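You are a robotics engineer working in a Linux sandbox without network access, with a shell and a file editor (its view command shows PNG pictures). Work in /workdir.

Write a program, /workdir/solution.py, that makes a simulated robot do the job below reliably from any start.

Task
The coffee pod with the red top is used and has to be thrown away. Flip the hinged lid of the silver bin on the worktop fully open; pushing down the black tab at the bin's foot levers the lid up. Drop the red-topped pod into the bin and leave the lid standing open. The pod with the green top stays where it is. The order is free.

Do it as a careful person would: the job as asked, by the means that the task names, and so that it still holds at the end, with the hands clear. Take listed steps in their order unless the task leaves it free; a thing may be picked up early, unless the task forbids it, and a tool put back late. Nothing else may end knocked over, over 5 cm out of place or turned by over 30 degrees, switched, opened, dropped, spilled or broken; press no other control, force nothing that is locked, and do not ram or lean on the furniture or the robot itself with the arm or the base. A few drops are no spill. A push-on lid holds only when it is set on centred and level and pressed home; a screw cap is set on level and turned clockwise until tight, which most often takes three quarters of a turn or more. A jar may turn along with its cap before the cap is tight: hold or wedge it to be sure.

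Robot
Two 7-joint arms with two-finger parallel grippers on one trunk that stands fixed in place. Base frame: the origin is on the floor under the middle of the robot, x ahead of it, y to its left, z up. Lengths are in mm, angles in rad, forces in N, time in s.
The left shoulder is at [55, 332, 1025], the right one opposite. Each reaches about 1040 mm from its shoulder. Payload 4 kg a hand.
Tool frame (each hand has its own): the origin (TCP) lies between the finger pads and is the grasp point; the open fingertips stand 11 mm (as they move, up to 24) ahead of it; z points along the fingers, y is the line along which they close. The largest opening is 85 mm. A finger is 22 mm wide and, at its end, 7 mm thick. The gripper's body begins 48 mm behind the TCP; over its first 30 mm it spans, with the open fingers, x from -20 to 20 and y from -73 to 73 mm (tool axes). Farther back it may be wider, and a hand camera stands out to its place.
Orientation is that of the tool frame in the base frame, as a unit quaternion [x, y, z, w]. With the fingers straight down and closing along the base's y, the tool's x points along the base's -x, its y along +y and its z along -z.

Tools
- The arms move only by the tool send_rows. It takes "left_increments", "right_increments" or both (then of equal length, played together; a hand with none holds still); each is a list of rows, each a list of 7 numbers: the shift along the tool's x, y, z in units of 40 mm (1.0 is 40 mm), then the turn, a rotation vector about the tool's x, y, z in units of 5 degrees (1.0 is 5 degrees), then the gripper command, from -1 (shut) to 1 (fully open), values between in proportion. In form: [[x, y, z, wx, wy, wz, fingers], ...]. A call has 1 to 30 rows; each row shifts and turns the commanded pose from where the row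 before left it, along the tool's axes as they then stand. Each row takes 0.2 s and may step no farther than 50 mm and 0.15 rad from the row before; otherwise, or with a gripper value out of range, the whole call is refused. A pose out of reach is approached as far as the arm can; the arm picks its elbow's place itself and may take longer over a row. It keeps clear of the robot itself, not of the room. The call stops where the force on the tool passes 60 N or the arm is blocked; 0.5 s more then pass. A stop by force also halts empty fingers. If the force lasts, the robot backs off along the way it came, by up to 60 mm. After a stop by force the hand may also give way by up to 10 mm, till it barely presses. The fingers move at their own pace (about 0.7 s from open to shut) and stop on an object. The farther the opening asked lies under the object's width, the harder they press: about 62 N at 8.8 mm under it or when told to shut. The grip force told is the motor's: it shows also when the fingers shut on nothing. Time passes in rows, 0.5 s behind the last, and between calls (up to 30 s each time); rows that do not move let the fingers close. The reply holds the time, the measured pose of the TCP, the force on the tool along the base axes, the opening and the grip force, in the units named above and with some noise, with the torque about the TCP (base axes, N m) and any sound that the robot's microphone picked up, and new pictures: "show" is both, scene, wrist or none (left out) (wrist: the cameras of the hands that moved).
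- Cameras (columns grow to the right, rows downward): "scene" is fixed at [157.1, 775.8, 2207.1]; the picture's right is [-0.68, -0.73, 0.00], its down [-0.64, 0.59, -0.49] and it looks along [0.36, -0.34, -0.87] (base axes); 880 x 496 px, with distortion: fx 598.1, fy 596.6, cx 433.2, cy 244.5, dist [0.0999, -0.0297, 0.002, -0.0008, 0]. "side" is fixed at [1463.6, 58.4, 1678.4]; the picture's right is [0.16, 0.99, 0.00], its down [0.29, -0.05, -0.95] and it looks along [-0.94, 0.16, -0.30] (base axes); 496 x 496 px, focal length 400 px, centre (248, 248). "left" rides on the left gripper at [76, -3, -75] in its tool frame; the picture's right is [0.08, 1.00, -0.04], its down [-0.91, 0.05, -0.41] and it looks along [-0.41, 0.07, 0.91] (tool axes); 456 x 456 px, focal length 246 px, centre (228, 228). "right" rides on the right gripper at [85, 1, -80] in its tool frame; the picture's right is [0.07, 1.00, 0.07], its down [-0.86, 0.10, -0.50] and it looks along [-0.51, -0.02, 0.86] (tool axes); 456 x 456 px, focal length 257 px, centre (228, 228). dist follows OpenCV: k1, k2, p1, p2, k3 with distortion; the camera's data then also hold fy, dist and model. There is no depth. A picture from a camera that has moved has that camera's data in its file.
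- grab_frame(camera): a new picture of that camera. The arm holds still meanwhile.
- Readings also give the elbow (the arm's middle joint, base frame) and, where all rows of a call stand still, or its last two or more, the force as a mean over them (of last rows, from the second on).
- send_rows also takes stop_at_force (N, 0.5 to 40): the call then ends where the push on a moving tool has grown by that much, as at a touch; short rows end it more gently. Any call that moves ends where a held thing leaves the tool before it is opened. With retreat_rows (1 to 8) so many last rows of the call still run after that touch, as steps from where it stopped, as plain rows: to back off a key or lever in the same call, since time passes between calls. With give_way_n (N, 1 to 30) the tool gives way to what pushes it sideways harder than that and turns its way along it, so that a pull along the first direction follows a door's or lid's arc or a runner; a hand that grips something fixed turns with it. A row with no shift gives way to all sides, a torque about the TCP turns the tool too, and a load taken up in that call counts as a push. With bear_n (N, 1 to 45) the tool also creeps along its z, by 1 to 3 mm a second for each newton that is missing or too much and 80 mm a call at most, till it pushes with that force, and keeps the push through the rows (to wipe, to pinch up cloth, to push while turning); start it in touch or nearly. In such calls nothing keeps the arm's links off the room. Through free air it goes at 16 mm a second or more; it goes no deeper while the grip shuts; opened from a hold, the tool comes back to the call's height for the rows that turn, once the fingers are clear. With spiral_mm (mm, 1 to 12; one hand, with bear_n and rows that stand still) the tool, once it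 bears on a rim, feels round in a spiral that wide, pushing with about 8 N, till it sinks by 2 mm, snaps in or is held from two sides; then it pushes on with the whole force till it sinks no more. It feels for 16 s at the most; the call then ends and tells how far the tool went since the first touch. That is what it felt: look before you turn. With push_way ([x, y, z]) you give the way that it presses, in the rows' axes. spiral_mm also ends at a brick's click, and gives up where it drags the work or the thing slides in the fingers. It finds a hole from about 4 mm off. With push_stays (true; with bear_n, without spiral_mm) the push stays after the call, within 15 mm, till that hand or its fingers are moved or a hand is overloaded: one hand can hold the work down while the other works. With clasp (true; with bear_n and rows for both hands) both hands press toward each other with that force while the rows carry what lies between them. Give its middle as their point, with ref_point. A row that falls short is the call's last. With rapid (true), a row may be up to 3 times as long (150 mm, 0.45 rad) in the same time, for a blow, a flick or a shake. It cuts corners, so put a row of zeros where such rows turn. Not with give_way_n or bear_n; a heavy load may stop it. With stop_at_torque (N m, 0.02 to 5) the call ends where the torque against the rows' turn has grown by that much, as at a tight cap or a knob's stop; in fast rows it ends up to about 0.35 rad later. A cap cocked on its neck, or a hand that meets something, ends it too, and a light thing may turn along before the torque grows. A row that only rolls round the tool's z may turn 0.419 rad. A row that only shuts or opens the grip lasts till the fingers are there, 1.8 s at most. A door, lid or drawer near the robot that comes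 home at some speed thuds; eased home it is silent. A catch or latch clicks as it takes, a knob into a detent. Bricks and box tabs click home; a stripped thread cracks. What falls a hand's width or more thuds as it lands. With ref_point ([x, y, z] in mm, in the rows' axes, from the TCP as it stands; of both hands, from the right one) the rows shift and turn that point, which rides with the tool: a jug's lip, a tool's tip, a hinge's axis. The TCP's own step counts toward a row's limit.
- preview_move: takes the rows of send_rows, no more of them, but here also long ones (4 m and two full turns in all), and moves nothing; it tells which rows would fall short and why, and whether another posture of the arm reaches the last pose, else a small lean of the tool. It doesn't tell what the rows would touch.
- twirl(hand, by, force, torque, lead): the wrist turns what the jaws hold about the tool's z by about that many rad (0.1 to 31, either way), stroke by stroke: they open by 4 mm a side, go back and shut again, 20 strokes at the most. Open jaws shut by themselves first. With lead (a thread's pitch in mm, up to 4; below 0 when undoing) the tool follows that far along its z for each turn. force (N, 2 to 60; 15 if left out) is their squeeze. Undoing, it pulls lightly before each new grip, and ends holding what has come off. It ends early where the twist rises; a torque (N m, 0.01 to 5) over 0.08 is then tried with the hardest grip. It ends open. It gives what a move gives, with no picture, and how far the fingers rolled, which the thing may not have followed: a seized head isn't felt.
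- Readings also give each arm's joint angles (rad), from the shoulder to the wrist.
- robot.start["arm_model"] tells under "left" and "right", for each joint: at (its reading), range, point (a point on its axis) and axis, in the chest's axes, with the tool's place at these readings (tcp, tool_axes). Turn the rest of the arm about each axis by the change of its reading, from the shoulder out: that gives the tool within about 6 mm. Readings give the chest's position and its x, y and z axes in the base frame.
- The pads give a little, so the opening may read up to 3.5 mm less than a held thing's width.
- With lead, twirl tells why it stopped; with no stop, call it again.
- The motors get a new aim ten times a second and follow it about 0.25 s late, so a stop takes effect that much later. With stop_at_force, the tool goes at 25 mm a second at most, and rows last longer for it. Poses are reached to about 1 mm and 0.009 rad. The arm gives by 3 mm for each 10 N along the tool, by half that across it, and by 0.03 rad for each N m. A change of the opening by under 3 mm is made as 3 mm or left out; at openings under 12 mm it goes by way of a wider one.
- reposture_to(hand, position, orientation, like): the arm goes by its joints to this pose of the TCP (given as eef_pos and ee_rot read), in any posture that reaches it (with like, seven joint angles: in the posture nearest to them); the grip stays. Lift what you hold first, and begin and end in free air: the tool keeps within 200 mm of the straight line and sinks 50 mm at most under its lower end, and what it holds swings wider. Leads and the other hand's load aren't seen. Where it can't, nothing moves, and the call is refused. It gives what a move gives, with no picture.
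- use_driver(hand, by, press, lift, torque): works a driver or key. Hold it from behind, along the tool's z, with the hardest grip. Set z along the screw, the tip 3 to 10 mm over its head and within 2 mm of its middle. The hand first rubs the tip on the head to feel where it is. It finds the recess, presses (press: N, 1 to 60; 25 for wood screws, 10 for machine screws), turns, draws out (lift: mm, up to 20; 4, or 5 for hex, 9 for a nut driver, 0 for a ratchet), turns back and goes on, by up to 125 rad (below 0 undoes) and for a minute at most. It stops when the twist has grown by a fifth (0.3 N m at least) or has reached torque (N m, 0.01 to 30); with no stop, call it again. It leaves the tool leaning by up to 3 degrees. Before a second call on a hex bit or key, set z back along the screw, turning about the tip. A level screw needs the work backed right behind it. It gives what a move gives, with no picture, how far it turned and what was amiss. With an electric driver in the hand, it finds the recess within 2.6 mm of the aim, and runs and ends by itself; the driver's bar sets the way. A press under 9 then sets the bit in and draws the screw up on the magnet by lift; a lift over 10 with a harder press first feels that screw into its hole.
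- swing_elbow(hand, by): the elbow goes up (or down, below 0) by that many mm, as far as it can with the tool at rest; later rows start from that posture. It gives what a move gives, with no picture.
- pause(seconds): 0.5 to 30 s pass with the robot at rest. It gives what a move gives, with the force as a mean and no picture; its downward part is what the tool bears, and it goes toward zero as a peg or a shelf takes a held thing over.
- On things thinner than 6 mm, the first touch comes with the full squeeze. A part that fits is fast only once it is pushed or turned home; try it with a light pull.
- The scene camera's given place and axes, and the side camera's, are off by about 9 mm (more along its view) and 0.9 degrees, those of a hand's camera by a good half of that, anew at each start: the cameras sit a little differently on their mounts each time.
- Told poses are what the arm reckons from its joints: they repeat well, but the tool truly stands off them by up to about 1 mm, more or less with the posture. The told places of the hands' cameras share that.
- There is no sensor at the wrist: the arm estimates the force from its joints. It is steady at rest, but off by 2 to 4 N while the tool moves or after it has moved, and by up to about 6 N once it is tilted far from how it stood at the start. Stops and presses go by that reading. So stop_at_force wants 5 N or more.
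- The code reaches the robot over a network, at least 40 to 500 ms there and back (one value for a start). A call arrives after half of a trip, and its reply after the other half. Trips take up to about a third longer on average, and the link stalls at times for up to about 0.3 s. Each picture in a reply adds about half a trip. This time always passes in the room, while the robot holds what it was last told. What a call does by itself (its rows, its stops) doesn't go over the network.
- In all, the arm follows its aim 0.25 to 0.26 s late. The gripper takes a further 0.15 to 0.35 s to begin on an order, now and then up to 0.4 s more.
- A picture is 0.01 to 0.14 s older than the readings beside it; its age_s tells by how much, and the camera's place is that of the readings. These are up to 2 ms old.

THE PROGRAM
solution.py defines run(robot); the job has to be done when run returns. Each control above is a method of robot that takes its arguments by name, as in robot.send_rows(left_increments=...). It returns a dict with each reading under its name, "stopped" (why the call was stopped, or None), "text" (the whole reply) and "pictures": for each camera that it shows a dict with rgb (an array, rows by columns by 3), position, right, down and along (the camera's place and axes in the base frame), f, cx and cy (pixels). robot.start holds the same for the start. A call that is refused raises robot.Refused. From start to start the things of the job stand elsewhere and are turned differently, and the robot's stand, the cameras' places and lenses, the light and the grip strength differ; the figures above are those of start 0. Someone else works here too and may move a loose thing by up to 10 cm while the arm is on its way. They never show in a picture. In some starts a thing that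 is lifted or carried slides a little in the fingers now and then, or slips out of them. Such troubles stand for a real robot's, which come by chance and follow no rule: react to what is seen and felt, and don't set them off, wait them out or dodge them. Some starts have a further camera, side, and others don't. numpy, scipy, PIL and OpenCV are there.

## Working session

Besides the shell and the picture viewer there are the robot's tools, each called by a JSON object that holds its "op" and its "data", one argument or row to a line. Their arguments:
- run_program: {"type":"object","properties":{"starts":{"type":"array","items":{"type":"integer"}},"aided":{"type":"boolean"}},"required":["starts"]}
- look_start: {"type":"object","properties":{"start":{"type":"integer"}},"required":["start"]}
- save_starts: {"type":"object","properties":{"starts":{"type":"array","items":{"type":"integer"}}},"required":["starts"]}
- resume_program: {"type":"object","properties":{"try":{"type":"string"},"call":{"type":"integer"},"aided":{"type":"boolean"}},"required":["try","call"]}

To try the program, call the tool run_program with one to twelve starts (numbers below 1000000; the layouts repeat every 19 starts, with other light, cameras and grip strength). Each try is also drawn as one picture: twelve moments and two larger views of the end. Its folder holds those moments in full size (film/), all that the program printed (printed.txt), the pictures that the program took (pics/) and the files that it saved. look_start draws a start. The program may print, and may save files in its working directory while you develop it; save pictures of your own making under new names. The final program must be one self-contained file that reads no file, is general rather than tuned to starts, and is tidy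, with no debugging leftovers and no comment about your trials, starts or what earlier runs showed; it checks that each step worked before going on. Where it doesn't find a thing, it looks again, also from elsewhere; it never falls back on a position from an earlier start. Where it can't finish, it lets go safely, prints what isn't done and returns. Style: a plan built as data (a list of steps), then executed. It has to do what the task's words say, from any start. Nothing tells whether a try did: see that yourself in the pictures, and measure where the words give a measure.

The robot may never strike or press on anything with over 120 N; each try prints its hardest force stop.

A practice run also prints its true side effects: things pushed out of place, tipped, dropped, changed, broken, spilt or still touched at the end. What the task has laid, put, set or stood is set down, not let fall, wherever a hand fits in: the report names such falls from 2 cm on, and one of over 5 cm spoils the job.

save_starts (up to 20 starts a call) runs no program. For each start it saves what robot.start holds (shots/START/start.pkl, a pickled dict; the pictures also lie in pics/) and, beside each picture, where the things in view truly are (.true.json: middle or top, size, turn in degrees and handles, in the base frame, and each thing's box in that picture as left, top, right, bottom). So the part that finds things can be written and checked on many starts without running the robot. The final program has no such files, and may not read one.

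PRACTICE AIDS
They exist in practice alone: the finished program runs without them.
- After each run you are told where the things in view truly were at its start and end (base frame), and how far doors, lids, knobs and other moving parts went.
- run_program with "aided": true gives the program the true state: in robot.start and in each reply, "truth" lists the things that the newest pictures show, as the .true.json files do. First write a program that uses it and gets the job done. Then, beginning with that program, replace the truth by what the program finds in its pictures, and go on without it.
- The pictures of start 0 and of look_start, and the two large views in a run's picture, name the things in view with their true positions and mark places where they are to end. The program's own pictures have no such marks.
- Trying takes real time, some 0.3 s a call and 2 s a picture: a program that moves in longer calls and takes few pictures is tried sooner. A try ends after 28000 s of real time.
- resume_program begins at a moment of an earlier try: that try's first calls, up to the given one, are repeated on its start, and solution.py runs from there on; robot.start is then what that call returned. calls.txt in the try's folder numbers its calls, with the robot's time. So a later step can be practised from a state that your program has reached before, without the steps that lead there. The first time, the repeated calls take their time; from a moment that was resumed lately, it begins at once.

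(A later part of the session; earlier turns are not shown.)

```bash
cd /workdir && wc -l src/*.py && cat src/10_head.py src/20_geom.py src/30_arm.py src/40_plan.py
```

```text
   45 src/10_head.py
   81 src/20_geom.py
  137 src/30_arm.py
  162 src/40_plan.py
  123 src/45_strokes.py
   82 src/50_hand.py
  118 src/60_view.py
  253 src/65_find.py
  227 src/70_belief.py
  384 src/80_job.py
   79 src/90_run.py
   40 src/dev.py
   53 src/exp1.py
   31 src/exp2.py
   17 src/exp3.py
   40 src/exp4.py
 1872 total
"""Open the pedal bin, throw the red-topped pod in and leave the lid standing open.

The pedal levers the lid about three quarters of the way up. One hand holds the pedal down while
the other eases the lid on to its stop, where it stands by itself. Lengths are in mm, angles in rad.
"""
from dataclasses import dataclass, replace

import cv2
import numpy as np
from scipy import ndimage
from scipy.spatial.transform import Rotation

PI, UP = np.pi, np.array([0.0, 0.0, 1.0])
RNG = np.random.default_rng(0)
OPEN, RELEASE, SHUT = 85.0, 68.0, 0.0

# The bin, in its own frame: origin under its middle, x toward the pedal, z up.
BIN_RADIUS, BIN_HEIGHT = 125.0, 345.0
HINGE = np.array([-126.0, 0.0, 349.0])
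LID_RADIUS, LID_DOME, LID_UNDERSIDE = 125.0, 32.0, -4.3
LID_CAUGHT, LID_BY_PEDAL, LID_STANDS, LID_AT_STOP, LID_OPEN = np.radians([15.0, 68.0, 76.0, 91.2, 94.0])
PEDAL_SPOT, PEDAL_TRAVEL = np.array([155.0, 0.0, 44.0]), 30.0
POD_RADIUS, POD_HEIGHT, POD_BULK = 23.2, 43.5, 33.0
GRIP_HEIGHT = 30.0          # of the TCP over the pod's foot
WORKTOP_HEIGHT = 914.0      # a standard worktop; the true height is measured

# Boxes round the fittings, from the worktop's free corner: x into its depth, y beyond its end.
FITTINGS = {
    "raised bar": ((630, -3000, -50), (1200, 140, 170)),
    "phone stand, foot": ((460, -285, -50), (610, -160, 48)),
    "phone stand, back": ((495, -285, -50), (610, -160, 130)),
    "small tap": ((355, -930, -50), (590, -850, 320)),
    "large tap": ((280, -1190, -50), (600, -1080, 450)),
}
SINK = ((133, -1295, -200), (445, -825, 200))
# The wire basket beyond the worktop's end: its bow's radius and middle height, its rim's radius and height.
BASKET_BOW, BASKET_RIM = (154.0, 141.0), (138.0, 111.0)
# The robot's mast and head, in the base frame.
TRUNK = (((-120, -45, 700), (-20, 45, 1500)), ((-150, -135, 1440), (70, 135, 1660)))


class Trouble(Exception):
    """A step did not work."""


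# ---------------------------------------------------------------------------------- geometry

def norm(v):
    return np.linalg.norm(v, axis=-1)


def unit(v):
    return v / np.maximum(norm(v), 1e-9)[..., None]


def turn(rotvec):
    return Rotation.from_rotvec(rotvec).as_matrix()


def turn_between(a, b):
    """Rotation vector, in base axes, that takes orientation a to b."""
    return Rotation.from_matrix(b @ np.swapaxes(a, -1, -2)).as_rotvec()


def direction(heading, rise):
    heading, rise = np.broadcast_arrays(heading, rise)
    return np.stack([np.cos(rise) * np.cos(heading), np.cos(rise) * np.sin(heading), np.sin(rise)], -1)


def aimed(z, roll):
    """Tool orientations with the fingers along z. At roll 0 they close level, camera on top."""
    level = unit(np.cross(z, UP) + [0, 1e-6, 0])
    y = np.cos(roll)[:, None] * level + np.sin(roll)[:, None] * np.cross(z, level)
    return np.stack([np.cross(y, z), y, z], -1)


def box_distance(points, low, high):
    excess = np.maximum(np.subtract(low, points), points - high)
    return norm(np.maximum(excess, 0)) + np.minimum(excess.max(-1), 0)


def drum_distance(points, radius, low, high, bore=-np.inf):
    """Distance from an upright cylinder or tube round the z axis."""
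    r, z = np.hypot(points[..., 0], points[..., 1]), points[..., 2]
    out, over = np.maximum(r - radius, bore - r), np.maximum(low - z, z - high)
    return np.hypot(np.maximum(out, 0), np.maximum(over, 0)) + np.minimum(np.maximum(out, over), 0)


@dataclass
class Frame:
    origin: np.ndarray
    axes: np.ndarray
    scale: float = 1.0

    def to_base(self, points):
        return self.origin + self.scale * np.asarray(points) @ self.axes.T

    def to_local(self, points):
        return (points - self.origin) @ self.axes / self.scale


def lid_frame(bin_frame, angle):
    """Origin in the middle of the lid, level with the hinge; x toward its lip, z out of its dome."""
    tilt = turn([0, -angle, 0])
    middle = HINGE - HINGE[0] * tilt[:, 0]
    return Frame(bin_frame.to_base(middle), bin_frame.axes @ tilt, bin_frame.scale)


def hidden_by_bin(bin_frame, lid_angle, eyes, points):
    """Whether the bin's wall or lid lies between the eyes and the points."""
    eyes, points = np.broadcast_arrays(eyes, points)
    start, way = bin_frame.to_local(eyes), (points - eyes) @ bin_frame.axes / bin_frame.scale
    a, b = (way[..., :2] ** 2).sum(-1) + 1e-9, (way[..., :2] * start[..., :2]).sum(-1)
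    square = b * b - a * ((start[..., :2] ** 2).sum(-1) - (BIN_RADIUS - 2) ** 2)
    hidden = np.zeros(a.shape, bool)
    for sign in (-1, 1):
        t = (sign * np.sqrt(np.maximum(square, 0)) - b) / a
        hidden |= (square > 0) & (t > 0) & (t < 1) & (start[..., 2] + t * way[..., 2] < BIN_HEIGHT)
    lid = lid_frame(bin_frame, lid_angle)
    start, end = lid.to_local(eyes), lid.to_local(points)
    for height, radius in ((0, LID_RADIUS), (12, LID_RADIUS - 6), (26, 75)):
        t = (height - start[..., 2]) / (end[..., 2] - start[..., 2] + 1e-9)
        hidden |= (t > 0) & (t < 1) & (norm((start + t[..., None] * (end - start))[..., :2]) < radius)
    return hidden


# -------------------------------------------------------------------------------- kinematics

def fingertip(opening):
    """How far the fingertips stand ahead of the TCP."""
    return 24.0 - 13.0 * (opening / OPEN) ** 2


class Arm:
    """Kinematics of one arm and its shape as balls. All methods work on batches."""
    PADS = 4        # the first balls of the hand are the finger pads
    LINKS = ((1, 3, 0.25, 55), (1, 3, 0.42, 55), (1, 3, 0.6, 55), (1, 3, 0.8, 60), (1, 3, 1.0, 68),
             (3, 5, 0.2, 58), (3, 5, 0.4, 52), (3, 5, 0.6, 48), (3, 5, 0.8, 50))

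    def __init__(self, name, start):
        model = start["arm_model"][name]
        chest = Frame(np.array(start["chest position"]), np.array(start["chest axes"]).T)
        self.name = name
        self.zero = np.array(model["at"])
        self.low, self.high = np.array(model["range"]).T
        self.points = chest.to_base(model["point"] + [model["tcp"]])
        self.axes = unit(np.array(model["axis"]) @ chest.axes.T)
        self.tool = Rotation.from_matrix(chest.axes @ np.array(model["tool_axes"]).T).as_matrix()
        self.shoulder = self.points[1]
        camera = start["pictures"][name]
        self.eye = (camera["position"] - self.points[7]) @ self.tool
        self.gaze = unit(camera["along"] - 0.18 * camera["down"]) @ self.tool

    def chain(self, q):
        """Points on the joints with the TCP last, the joints' axes, and the tool's orientation."""
        rot = np.broadcast_to(np.eye(3), (len(q), 3, 3))
        points, axes = [np.broadcast_to(self.points[0], (len(q), 3))], []
        for j, axis in enumerate(self.axes):
            angle = (q[:, j] - self.zero[j])[:, None, None]
            k = np.cross(np.eye(3), axis)
            axes.append(rot @ axis)
            rot = rot @ (np.eye(3) + np.sin(angle) * k + (1 - np.cos(angle)) * (k @ k))
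            points.append(points[-1] + rot @ (self.points[j + 1] - self.points[j]))
        return np.stack(points, 1), np.stack(axes, 1), rot @ self.tool

    def pose(self, q):
        points, _, rot = self.chain(q)
        return points[:, 7], rot

    def solve(self, q, pos, rot, rounds):
        """Postures near q that put the tool at the poses, and by about how many mm they miss them."""
        for left in range(rounds, -1, -1):
            points, axes, now = self.chain(q)
            error = np.hstack([(pos - points[:, 7]) / 300, turn_between(now, rot)])
            if not left:
                return q, 300 * norm(error)
            jac = np.concatenate([np.cross(axes, points[:, 7:] - points[:, :7]) / 300, axes], 2)
            gram = np.swapaxes(jac, 1, 2) @ jac + 0.002 * np.eye(6)
            step = (jac @ np.linalg.solve(gram, error[..., None]))[..., 0]
            step /= np.maximum(np.abs(step).max(1, keepdims=True) / 0.6, 1)
            q = np.clip(q + step, self.low + 0.04, self.high - 0.04)

    def slack(self, q):
        """How far postures are from the joints' ends and from a stretched elbow."""
        return np.minimum(np.minimum(q - self.low, self.high - q).min(1), (q[:, 3] - 0.2) * 0.7)

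    def swivel(self, q):
        """How far the elbow is swung from straight over the line between shoulder and wrist."""
        points = self.chain(q)[0] - self.shoulder
        across = unit(np.cross(points[:, 5], points[:, 3])) * unit(np.cross(points[:, 5], UP))
        return np.arccos(across.sum(1).clip(-1, 1))

    def hand_balls(self, pos, rot, opening, load=0.0):
        tip, half = fingertip(opening), opening / 2
        pairs = [(0, half + 2, tip - 10, 12), (0, half + 4, tip - 28, 13), (0, half + 20, tip - 50, 19),
                 (0, 42 + 0.3 * half, -58, 24), (0, 45, -88, 25), (55, 24, -155, 30)]
        balls = [(x, side * y, z, r) for x, y, z, r in pairs for side in (-1, 1)]
        balls += [(0, 0, -72, 34), (0, 0, -110, 44), (0, 0, -150, 46), (0, 0, -190, 46), (0, 0, -230, 46),
                  (0, 0, -270, 50), (0, 0, -310, 56), (*(self.eye + [3, 0, -10]), 30), (52, 0, -108, 22)]
        if load:
            balls.append((0, 0, 10, load))
        balls = np.array(balls, float)
        return pos[:, None] + balls[:, :3] @ np.swapaxes(rot, 1, 2), balls[:, 3]

    def balls(self, q, opening, load=0.0):
        points, _, rot = self.chain(q)
        hand, radii = self.hand_balls(points[:, 7], rot, opening, load)
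        links = np.stack([points[:, a] * (1 - t) + points[:, b] * t for a, b, t, _ in self.LINKS], 1)
        return np.concatenate([hand, links], 1), np.r_[radii, [link[3] for link in self.LINKS]]


@dataclass
class Space:
    """What one arm has to keep clear of."""
    arm: Arm
    worktop: Frame
    basket: tuple           # the corners of the patch in which its middle lies, in the worktop's frame
    bin: Frame
    lid_angles: tuple       # every angle that the lid may take meanwhile
    others: tuple           # centres and radii of balls: the other arm, the pods
    opening: float = OPEN
    load: float = 0.0       # radius of what the hand holds
    doubt: float = 0.0      # how far the bin may be from where it is thought to be
    pedal: float = 45.0     # the height of the pedal
    touching: bool = False  # the pads may touch the bin and come close to the worktop

    def gap(self, centres, radii):
        """The least distance of each set of balls from anything."""
        on_top, in_bin = self.worktop.to_local(centres), self.bin.to_local(centres)
        near = [drum_distance(in_bin, BIN_RADIUS, 0, BIN_HEIGHT, bore=BIN_RADIUS - 12),
                box_distance(in_bin, (120, -47, 0), (176, 47, self.pedal)),
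                box_distance(in_bin, (-135, -37, 305), (-115, 37, 360))]
        for angle in self.lid_angles:
            in_lid = lid_frame(self.bin, angle).to_local(centres)
            near += [drum_distance(in_lid, LID_RADIUS, -4, 18), drum_distance(in_lid, 105, -4, LID_DOME),
                     box_distance(in_lid, (120, -37, 0), (145, 37, 8))]
        near = np.minimum(np.min(near, 0) * self.bin.scale - self.doubt, on_top[..., 2])
        if self.touching:
            near[:, :Arm.PADS] += 40
        rest = [box_distance(on_top, *box) for box in FITTINGS.values()]
        rest += [box_distance(centres, *box) for box in TRUNK]
        in_basket = on_top - np.clip(on_top, *self.basket)
        rest += [drum_distance(in_basket, BASKET_BOW[0] + 10, -200, BASKET_RIM[1] + 15),
                 drum_distance((in_basket - BASKET_BOW[1] * UP)[..., [0, 2, 1]], BASKET_BOW[0] + 15, -15, 15)]
        others, sizes = self.others
        squares = (centres ** 2).sum(-1)[..., None] + (others ** 2).sum(-1) - 2 * centres @ others.T
        rest.append((np.sqrt(np.maximum(squares, 0)) - sizes).min(-1))
        return (np.minimum(near, np.min(rest, 0)) - radii).min(1)

    def hand_clearance(self, pos, rot):
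        return self.gap(*self.arm.hand_balls(pos, rot, self.opening, self.load))

    def clearance(self, q):
        centres, radii = self.arm.balls(q, self.opening, self.load)
        hand = slice(0, -len(Arm.LINKS))
        own = drum_distance(centres[:, hand] - self.arm.shoulder, 75, -400, 90) - radii[hand]
        room = np.minimum(self.gap(centres, radii), own.min(1))
        if self.load:       # what is carried stays over the worktop, in case it slips
            x, y, _ = self.worktop.to_local(centres[:, hand][:, -1]).T
            room = np.minimum(room, 20 + 0.3 * np.min([x, -y, y - SINK[1][1]], 0))
        return room


# --------------------------------------------------------------------------- motion planning

UNFIT = -1000.0


def rehearse(spaces, pos, rot, seeds, rounds):
    """Postures along runs of poses; their clearance, slack and widest joint step; and how unworkable they are."""
    arm = spaces[0].arm
    track, missed = [np.clip(seeds, arm.low, arm.high)], 0.0
    for k in range(len(spaces)):
        reached, error = arm.solve(track[-1], pos[:, k], rot[:, k], 6 if k else rounds)
        track, missed = track + [reached], np.maximum(missed, error)
    room = np.min([space.clearance(q) for space, q in zip(spaces, track[1:])], 0)
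    slack = np.min([arm.slack(q) for q in track[1:]], 0)
    track = np.stack(track[1:], 1)
    jump = np.abs(np.diff(track, axis=1)).max((1, 2), initial=0)
    return track, room, slack, jump, np.max([missed - 2, 100 * (0.07 - slack), 100 * (jump - 0.65)], 0)


@dataclass
class Stroke:
    """A run of tool poses that one arm can follow, with its surroundings and its posture at each."""
    score: float
    spaces: tuple
    pos: np.ndarray
    rot: np.ndarray
    postures: np.ndarray

    @property
    def bin(self):
        return self.spaces[0].bin

    def works_from(self, posture):
        """Whether the stroke begins at this posture and can be followed from it."""
        track, room, _, _, lack = rehearse(self.spaces, self.pos[None], self.rot[None], posture[None], 6)
        return np.abs(track[0, 0] - posture).max() < 0.05 and room[0] > 4 and lack[0] <= 0

    def following(self, old, new):
        """The same stroke for a thing that is now known to stand in the new frame, not the old."""
        return replace(self, pos=new.to_base(old.to_local(self.pos)), rot=new.axes @ old.axes.T @ self.rot)


def best_strokes(shape, posture, least=6.0, ample=35.0, detour=2.5, haste=0.0):
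    """Breed strokes of one shape for merit, clearance and ease. Returns the workable ones, best first.

    shape(pick) draws its free quantities by pick(low, high). It returns their merit and a list of
    stages, each with a space, positions and orientations.
    """
    def express(genes):
        columns = iter(genes.T)
        merit, stages = shape(lambda low, high: low + (high - low) * next(columns))
        spaces, pos, rot = zip(*stages)
        return merit, spaces, np.stack(pos, 1), np.stack(rot, 1)

    def parents(fitness, count):
        pool = np.argsort(-fitness)[:max(np.sum(fitness > UNFIT), 120)]
        return pool[(RNG.random(count) ** 2 * len(pool)).astype(int)]

    def mutated(genes, width):
        return (genes + RNG.normal(0, width, genes.shape) * RNG.random((len(genes), 1))) % 1

    genes = RNG.random((3000, 14))
    for last in (False, False, False, True):
        merit, spaces, pos, rot = express(genes)
        arm = spaces[0].arm
        room = np.min([space.hand_clearance(pos[:, k], rot[:, k]) for k, space in enumerate(spaces)], 0)
        lack = np.maximum(least - room, 0.3 * (norm(pos - 310 * rot[..., 2] - arm.shoulder).max(1) - 720))
        fitness = np.where(lack > 0, UNFIT - lack, merit + np.minimum(room, ample))
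        if last or np.sum(fitness > UNFIT) > 300:
            break
        genes = mutated(genes[parents(fitness, 2000)], 0.2)

    genes = genes[parents(fitness, 1000)]
    seeds = RNG.uniform(arm.low, arm.high, (len(genes), 7)) * 0.8
    seeds[::2] = posture + RNG.normal(0, 0.5, seeds[::2].shape)
    strokes = []
    for rounds in (35, 10, 10):
        merit, spaces, pos, rot = express(genes)
        track, room, slack, jump, lack = rehearse(spaces, pos, rot, seeds, rounds)
        lack = np.maximum(lack, least - room)
        score = (merit + np.minimum(room, ample) + 50 * np.minimum(slack, 0.35) - haste * jump
                 - 25 * arm.swivel(track[:, 0]) ** 3 - detour * norm(track[:, 0] - posture))
        fitness = np.where(lack > 0, UNFIT - lack, score)
        strokes += [Stroke(score[i], spaces, pos[i], rot[i], track[i]) for i in np.flatnonzero(fitness > UNFIT)]
        chosen = parents(fitness, 400)
        genes, seeds = mutated(genes[chosen], 0.1), track[chosen, 0] + RNG.normal(0, 0.15, (len(chosen), 7))
    return sorted(strokes, key=lambda stroke: -stroke.score)


def distinct(strokes, count):
    """The best few strokes that differ clearly in posture."""
    chosen = []
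    for stroke in strokes:
        if len(chosen) < count and all(norm(stroke.postures[0] - other.postures[0]) > 1.2 for other in chosen):
            chosen.append(stroke)
    return chosen


def between(a, b, step=0.03):
    return np.linspace(a, b, int(norm(b - a) / step) + 2)


def find_way(space, start, goal, margin):
    """Postures that lead from start to goal by straight joint moves, or None (RRT-Connect)."""
    ends = np.array([start, goal])
    at_ends = space.clearance(ends) - 3

    def free_part(a, b):
        """The postures from a toward b up to the first tight one, and whether they get to b."""
        q = between(a, b)
        wanted = np.minimum((at_ends + 40 * norm(q[:, None] - ends)).min(1), margin)
        tight = np.flatnonzero(space.clearance(q) < wanted)
        return (q[:tight[0]], False) if len(tight) else (q, True)

    def grow(tree, target):
        branch = min(tree, key=lambda way: norm(way[-1] - target))
        q, whole = free_part(branch[-1], target)
        if whole or len(q) > 5:
            tree.append(branch + [target if whole else q[int(0.7 * len(q))]])
            return tree[-1], whole
        return branch, False

    def shorten(way):
        for _ in range(60):
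            if len(way) < 3:
                break
            i, j = np.sort(RNG.choice(len(way) - 1, 2, replace=False))
            a, b = (way[k] + RNG.random() * (way[k + 1] - way[k]) for k in (i, j))
            if free_part(a, b)[1]:
                way = way[:i + 1] + [a, b] + way[j + 1:]
        short, i = [way[0]], 0
        while i < len(way) - 1:
            i = next(j for j in range(len(way) - 1, i, -1) if j == i + 1 or free_part(way[i], way[j])[1])
            short.append(way[i])
        return short

    if free_part(start, goal)[1]:
        return [start, goal]
    trees = [[[start]], [[goal]]]
    for attempt in range(300):
        side = attempt % 2
        near = start + RNG.random() * (goal - start) if attempt % 4 < 2 else ends[side]
        target = near + RNG.normal(0, RNG.uniform(0.2, 1.0), 7)
        first, _ = grow(trees[side], np.clip(target, space.arm.low + 0.15, space.arm.high - 0.15))
        second, met = grow(trees[1 - side], first[-1])
        if met:
            way = first + second[-2::-1]
            return shorten(way[::-1] if side else way)
    return None


def short_legs(arm, a, b):
    """Cut a joint move into legs along which the tool goes fairly straight and no joint sags."""
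    points = arm.chain(np.linspace(a, b, 11))[0]
    pos, heights = points[:, 7], points[..., 2]
    bulge = norm(pos - np.linspace(pos[0], pos[-1], 11)).max()
    sag = (heights[0] - heights).max() - max(pos[0, 2] - pos[-1, 2], 0)
    if bulge < 60 and sag < 45 and np.abs(b - a).max() < 1.6:
        return [b]
    return short_legs(arm, a, (a + b) / 2) + short_legs(arm, (a + b) / 2, b)
```

```bash
cd /workdir && cat src/45_strokes.py src/50_hand.py
```

```text
def leading_point(rot, way):
    """From the TCP to the part of the shut fingertips that touches first when they move that way."""
    sideways = np.clip(np.einsum("nij,ni->nj", rot[..., :2], np.broadcast_to(way, rot.shape[:2])) * 8, -1, 1)
    return np.einsum("nij,nj->ni", rot[..., :2], sideways * [11, 7]) + fingertip(SHUT) * rot[..., 2]


def pedal_stages(space, rot, pick):
    """Shut fingers over the pedal, then with the pedal down."""
    out, aside = pick(-4, 12), pick(-35, 35)
    touch = space.bin.to_base(PEDAL_SPOT + np.c_[out, aside, 0 * out]) - leading_point(rot, -UP)
    over = replace(space, opening=SHUT, lid_angles=(0.0,))
    down = replace(over, touching=True, pedal=18.0, lid_angles=tuple(np.linspace(0, LID_OPEN, 7)))
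    merit = -0.012 * aside ** 2 - 0.1 * out ** 2
    return merit, [(over, touch + 35 * UP, rot), (down, touch - PEDAL_TRAVEL * UP, rot)]


def lid_stage(space, angle, spot, rot, standoff=0.0):
    """Shut fingertips at, or a little before, a spot on the lid's underside."""
    lid = lid_frame(space.bin, angle)
    pos = lid.to_base(spot + (LID_UNDERSIDE - standoff) * UP) - leading_point(rot, lid.axes[:, 2])
    return replace(space, opening=SHUT, lid_angles=(angle,), touching=not standoff), pos, rot


def pedal_strokes(space, posture):
    def shape(pick):
        steep = pick(0.3, 1.4)
        merit, stages = pedal_stages(space, aimed(direction(pick(-PI, PI), -steep), pick(-PI, PI)), pick)
        return merit + 15 * np.sin(steep), stages

    return best_strokes(shape, posture)


def push_strokes(space, posture, first):
    """Shut fingers before the underside of the raised lid, on with it to its stop, and back off."""
    def shape(pick):
        spot = direction(pick(-2, 2), 0.0) * 108 * np.sqrt(pick(0, 1))[:, None]
        slant = pick(0.05, 1.5)
        grip = aimed(direction(pick(-PI, PI), slant), pick(-PI, PI))
        lag = pick(0, 1) * np.minimum(slant / 0.8, 1)
        stages = []
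        for angle, standoff in [(first, 32), (first, 0), ((first + LID_OPEN) / 2, 0), (LID_OPEN, 0), (LID_OPEN, 40)]:
            rot = lid_frame(space.bin, angle).axes @ turn(np.outer(lag, [0, angle - LID_OPEN, 0])) @ grip
            stages.append(lid_stage(space, angle, spot, rot, standoff))
        return 0.25 * spot[:, 0] + 15 * np.minimum(slant, 0.9), stages

    return best_strokes(shape, posture)


def catch_strokes(space, posture):
    """For one hand alone: pedal down, up under the sinking lid, on with it to its stop, and back off."""
    def shape(pick):
        bearing, roll = pick(-0.9, 0.9), pick(-PI, PI)
        spot = direction(bearing, 0.0) * pick(92, 106)[:, None]
        heading = np.arctan2(*space.bin.axes[1::-1, 0]) + PI + bearing + pick(-1.3, 1.3)
        low = aimed(direction(heading + pick(-0.5, 0.5), -pick(0.3, 0.9)), roll + pick(-0.5, 0.5))
        level = aimed(direction(heading, pick(-0.3, 0.25)), roll)
        high = aimed(direction(heading + pick(-0.8, 0.8), pick(0, 1)), roll + pick(-1.2, 1.2))
        merit, stages = pedal_stages(space, low, pick)
        start, caught = stages[-1][1], lid_stage(space, LID_CAUGHT, spot, level)[1]
        beside = caught + 66 * unit(spot) @ space.bin.axes.T
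        lid_shut = replace(stages[0][0], touching=True)
        for share, pos in ((0.33, start + 0.36 * (beside - start)), (0.66, start + 0.72 * (beside - start)),
                           (0.95, 0.55 * beside + 0.45 * caught), (1.0, caught)):
            stages.append((lid_shut, pos, turn(share * turn_between(low, level)) @ low))
        for share in np.linspace(0, 1, 8):
            angle = LID_CAUGHT + share * (LID_OPEN - LID_CAUGHT)
            stages.append(lid_stage(space, angle, spot, turn(share * turn_between(level, high)) @ level))
        stages.append(lid_stage(space, LID_OPEN, spot, high, 40))
        slant = high[..., 2] @ lid_frame(space.bin, LID_OPEN).axes[:, 2]
        return np.where(slant > 0.03, merit + 10 * slant - 5 * np.abs(bearing), 2 * UNFIT), stages

    return best_strokes(shape, posture, haste=40)


def grasp_strokes(space, posture, middle):
    """Open fingers short of the pod, round it, and lifting it."""
    def shape(pick):
        lean = pick(0.02, 1.1)
        rot = aimed(direction(pick(-PI, PI), lean - PI / 2), PI * np.round(pick(0, 1)))
        at, free = np.tile(middle, (len(rot), 1)), replace(space, opening=OPEN)
        return -12 * np.abs(lean - 0.4), [(free, at - 85 * rot[..., 2], rot), (replace(free, touching=True), at, rot),
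                                          (replace(free, opening=2 * POD_RADIUS), at + 60 * UP, rot)]

    return best_strokes(shape, posture)


def drop_strokes(space, posture):
    """The pod over the bin's mouth, then in it."""
    def shape(pick):
        lean, aside, height = pick(0.05, 1.5), pick(0, 55), pick(-30, 50)
        rot = aimed(direction(pick(-PI, PI), lean - PI / 2), PI * np.round(pick(0, 1)) + pick(-0.3, 0.3))
        at = space.bin.to_base(direction(pick(-PI, PI), 0.0) * aside[:, None] + np.outer(BIN_HEIGHT + height, UP))
        over = at - 45 * rot[..., 2] + np.outer(55 - height - 30 * np.cos(lean), UP).clip(0)
        return -0.25 * (aside + height), [(replace(space, opening=2 * POD_RADIUS, load=POD_BULK), over, rot),
                                          (replace(space, opening=RELEASE, load=POD_BULK), at, rot)]

    return best_strokes(shape, posture, least=10, detour=6)


def view_strokes(space, posture, target, side, distance):
    """Poses from which the hand's camera sees the target, best from that side and that far."""
    def shape(pick):
        back = unit(unit(side) + pick(0, 1.3)[:, None] * direction(pick(-PI, PI), np.arcsin(pick(-1, 1))))
        far = pick(0.85, 1.7)
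        rot = aimed(-back, pick(-PI, PI)) @ aimed(space.arm.gaze[None], np.zeros(1))[0].T
        eye = target + distance * back * far[:, None]
        merit = 80 * (back @ unit(side) - 1) - 50 * np.abs(far - 1)
        merit[hidden_by_bin(space.bin, space.lid_angles[-1], eye, target)] = 2 * UNFIT
        return merit, [(space, eye - rot @ space.arm.eye, rot)]

    return best_strokes(shape, posture, least=20, ample=50, detour=5)


def rest_strokes(space, posture, things):
    """Poses beside the hand's own shoulder, well away from the things."""
    def shape(pick):
        pos = np.c_[pick(120, 380), pick(380, 640) * np.sign(space.arm.shoulder[1]), pick(1100, 1260)]
        rot = aimed(direction(pick(-PI, PI), -pick(0.9, 1.55)), pick(-PI, PI))
        return 0.2 * np.minimum(norm((pos[:, None] - things)[..., :2]).min(1), 480), [(space, pos, rot)]

    return best_strokes(shape, posture, least=20, ample=70, detour=6)


# ---------------------------------------------------------------------------- moving the hands

class Hand:
    """One hand of the robot: its latest readings and the calls that move it."""

    def __init__(self, name, robot, readings):
        self.name, self.robot, self.readings = name, robot, readings
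        self.arm = Arm(name, robot.start)
        self.opening = min(float(self.read("width")), OPEN)
        self.way_out = None

    def read(self, what):
        return np.array(self.readings[f"{self.name}_{what}"], float)

    @property
    def pos(self):
        return self.read("eef_pos")

    @property
    def rot(self):
        return Rotation.from_quat(self.read("ee_rot")).as_matrix()

    @property
    def posture(self):
        return self.read("joint angles")

    def send(self, rows, **options):
        """Play rows of shifts and turns in tool axes. Returns why they were stopped, or None."""
        for first in range(0, len(rows), 30):
            scaled = [[*map(float, row[:3] / 40), *map(float, np.degrees(row[3:]) / 5),
                       float(2 * self.opening / OPEN - 1)] for row in rows[first:first + 30]]
            self.readings.update(self.robot.send_rows(**{f"{self.name}_increments": scaled}, **options))
            if self.readings["stopped"]:
                break
        return self.readings["stopped"]

    def glide(self, positions, orientations=None, step=20.0, **options):
        """Go straight through the poses, by step mm a row. Returns why it was stopped, or None."""
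        pos, rot, rows = self.pos, self.rot, []
        for k, target in enumerate(positions):
            spin = np.zeros(3) if orientations is None else turn_between(rot, orientations[k])
            count = int(max(norm(target - pos) / step, norm(spin) / 0.1)) + 1
            for _ in range(count):
                rows.append(np.r_[(target - pos) @ rot, spin @ rot] / count)
                rot = turn(spin / count) @ rot
            pos = target
        return self.send(rows, **options)

    def grip(self, opening):
        if opening != self.opening:
            self.opening = opening
            self.send(np.zeros((2, 6)))

    def whip(self, positions, orientations):
        """Go through the poses as fast as the arm can, one row each."""
        pos, rot = np.r_[[self.pos], positions], np.r_[[self.rot], orientations]
        moves = np.stack([np.diff(pos, axis=0), turn_between(rot[:-1], rot[1:])], 1)
        return self.send((moves @ rot[:-1]).reshape(-1, 6), rapid=True)

    def swing(self, posture):
        """Go by the joints to a nearby posture. Returns why it was stopped, or None."""
        pos, rot = self.arm.pose(np.linspace(self.posture, posture, 6)[1:])
        try:
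            self.readings.update(self.robot.reposture_to(
                hand=self.name, position=pos[-1].tolist(),
                orientation=Rotation.from_matrix(rot[-1]).as_quat().tolist(), like=posture.tolist()))
        except self.robot.Refused as refusal:
            print("DBG refused", refusal, self.posture.round(2), posture.round(2))
            return self.glide(pos, rot, step=30)
        return self.readings["stopped"]

    def back_off(self):
        """Leave what the fingers are at by the way they came."""
        way, self.way_out = self.way_out, None
        if way:
            self.glide(*way, step=8)

    def holds(self):
        """Whether something the size of a pod is squeezed between the fingers."""
        return self.read("grasp_force") > 8 and self.read("width") > POD_RADIUS
```

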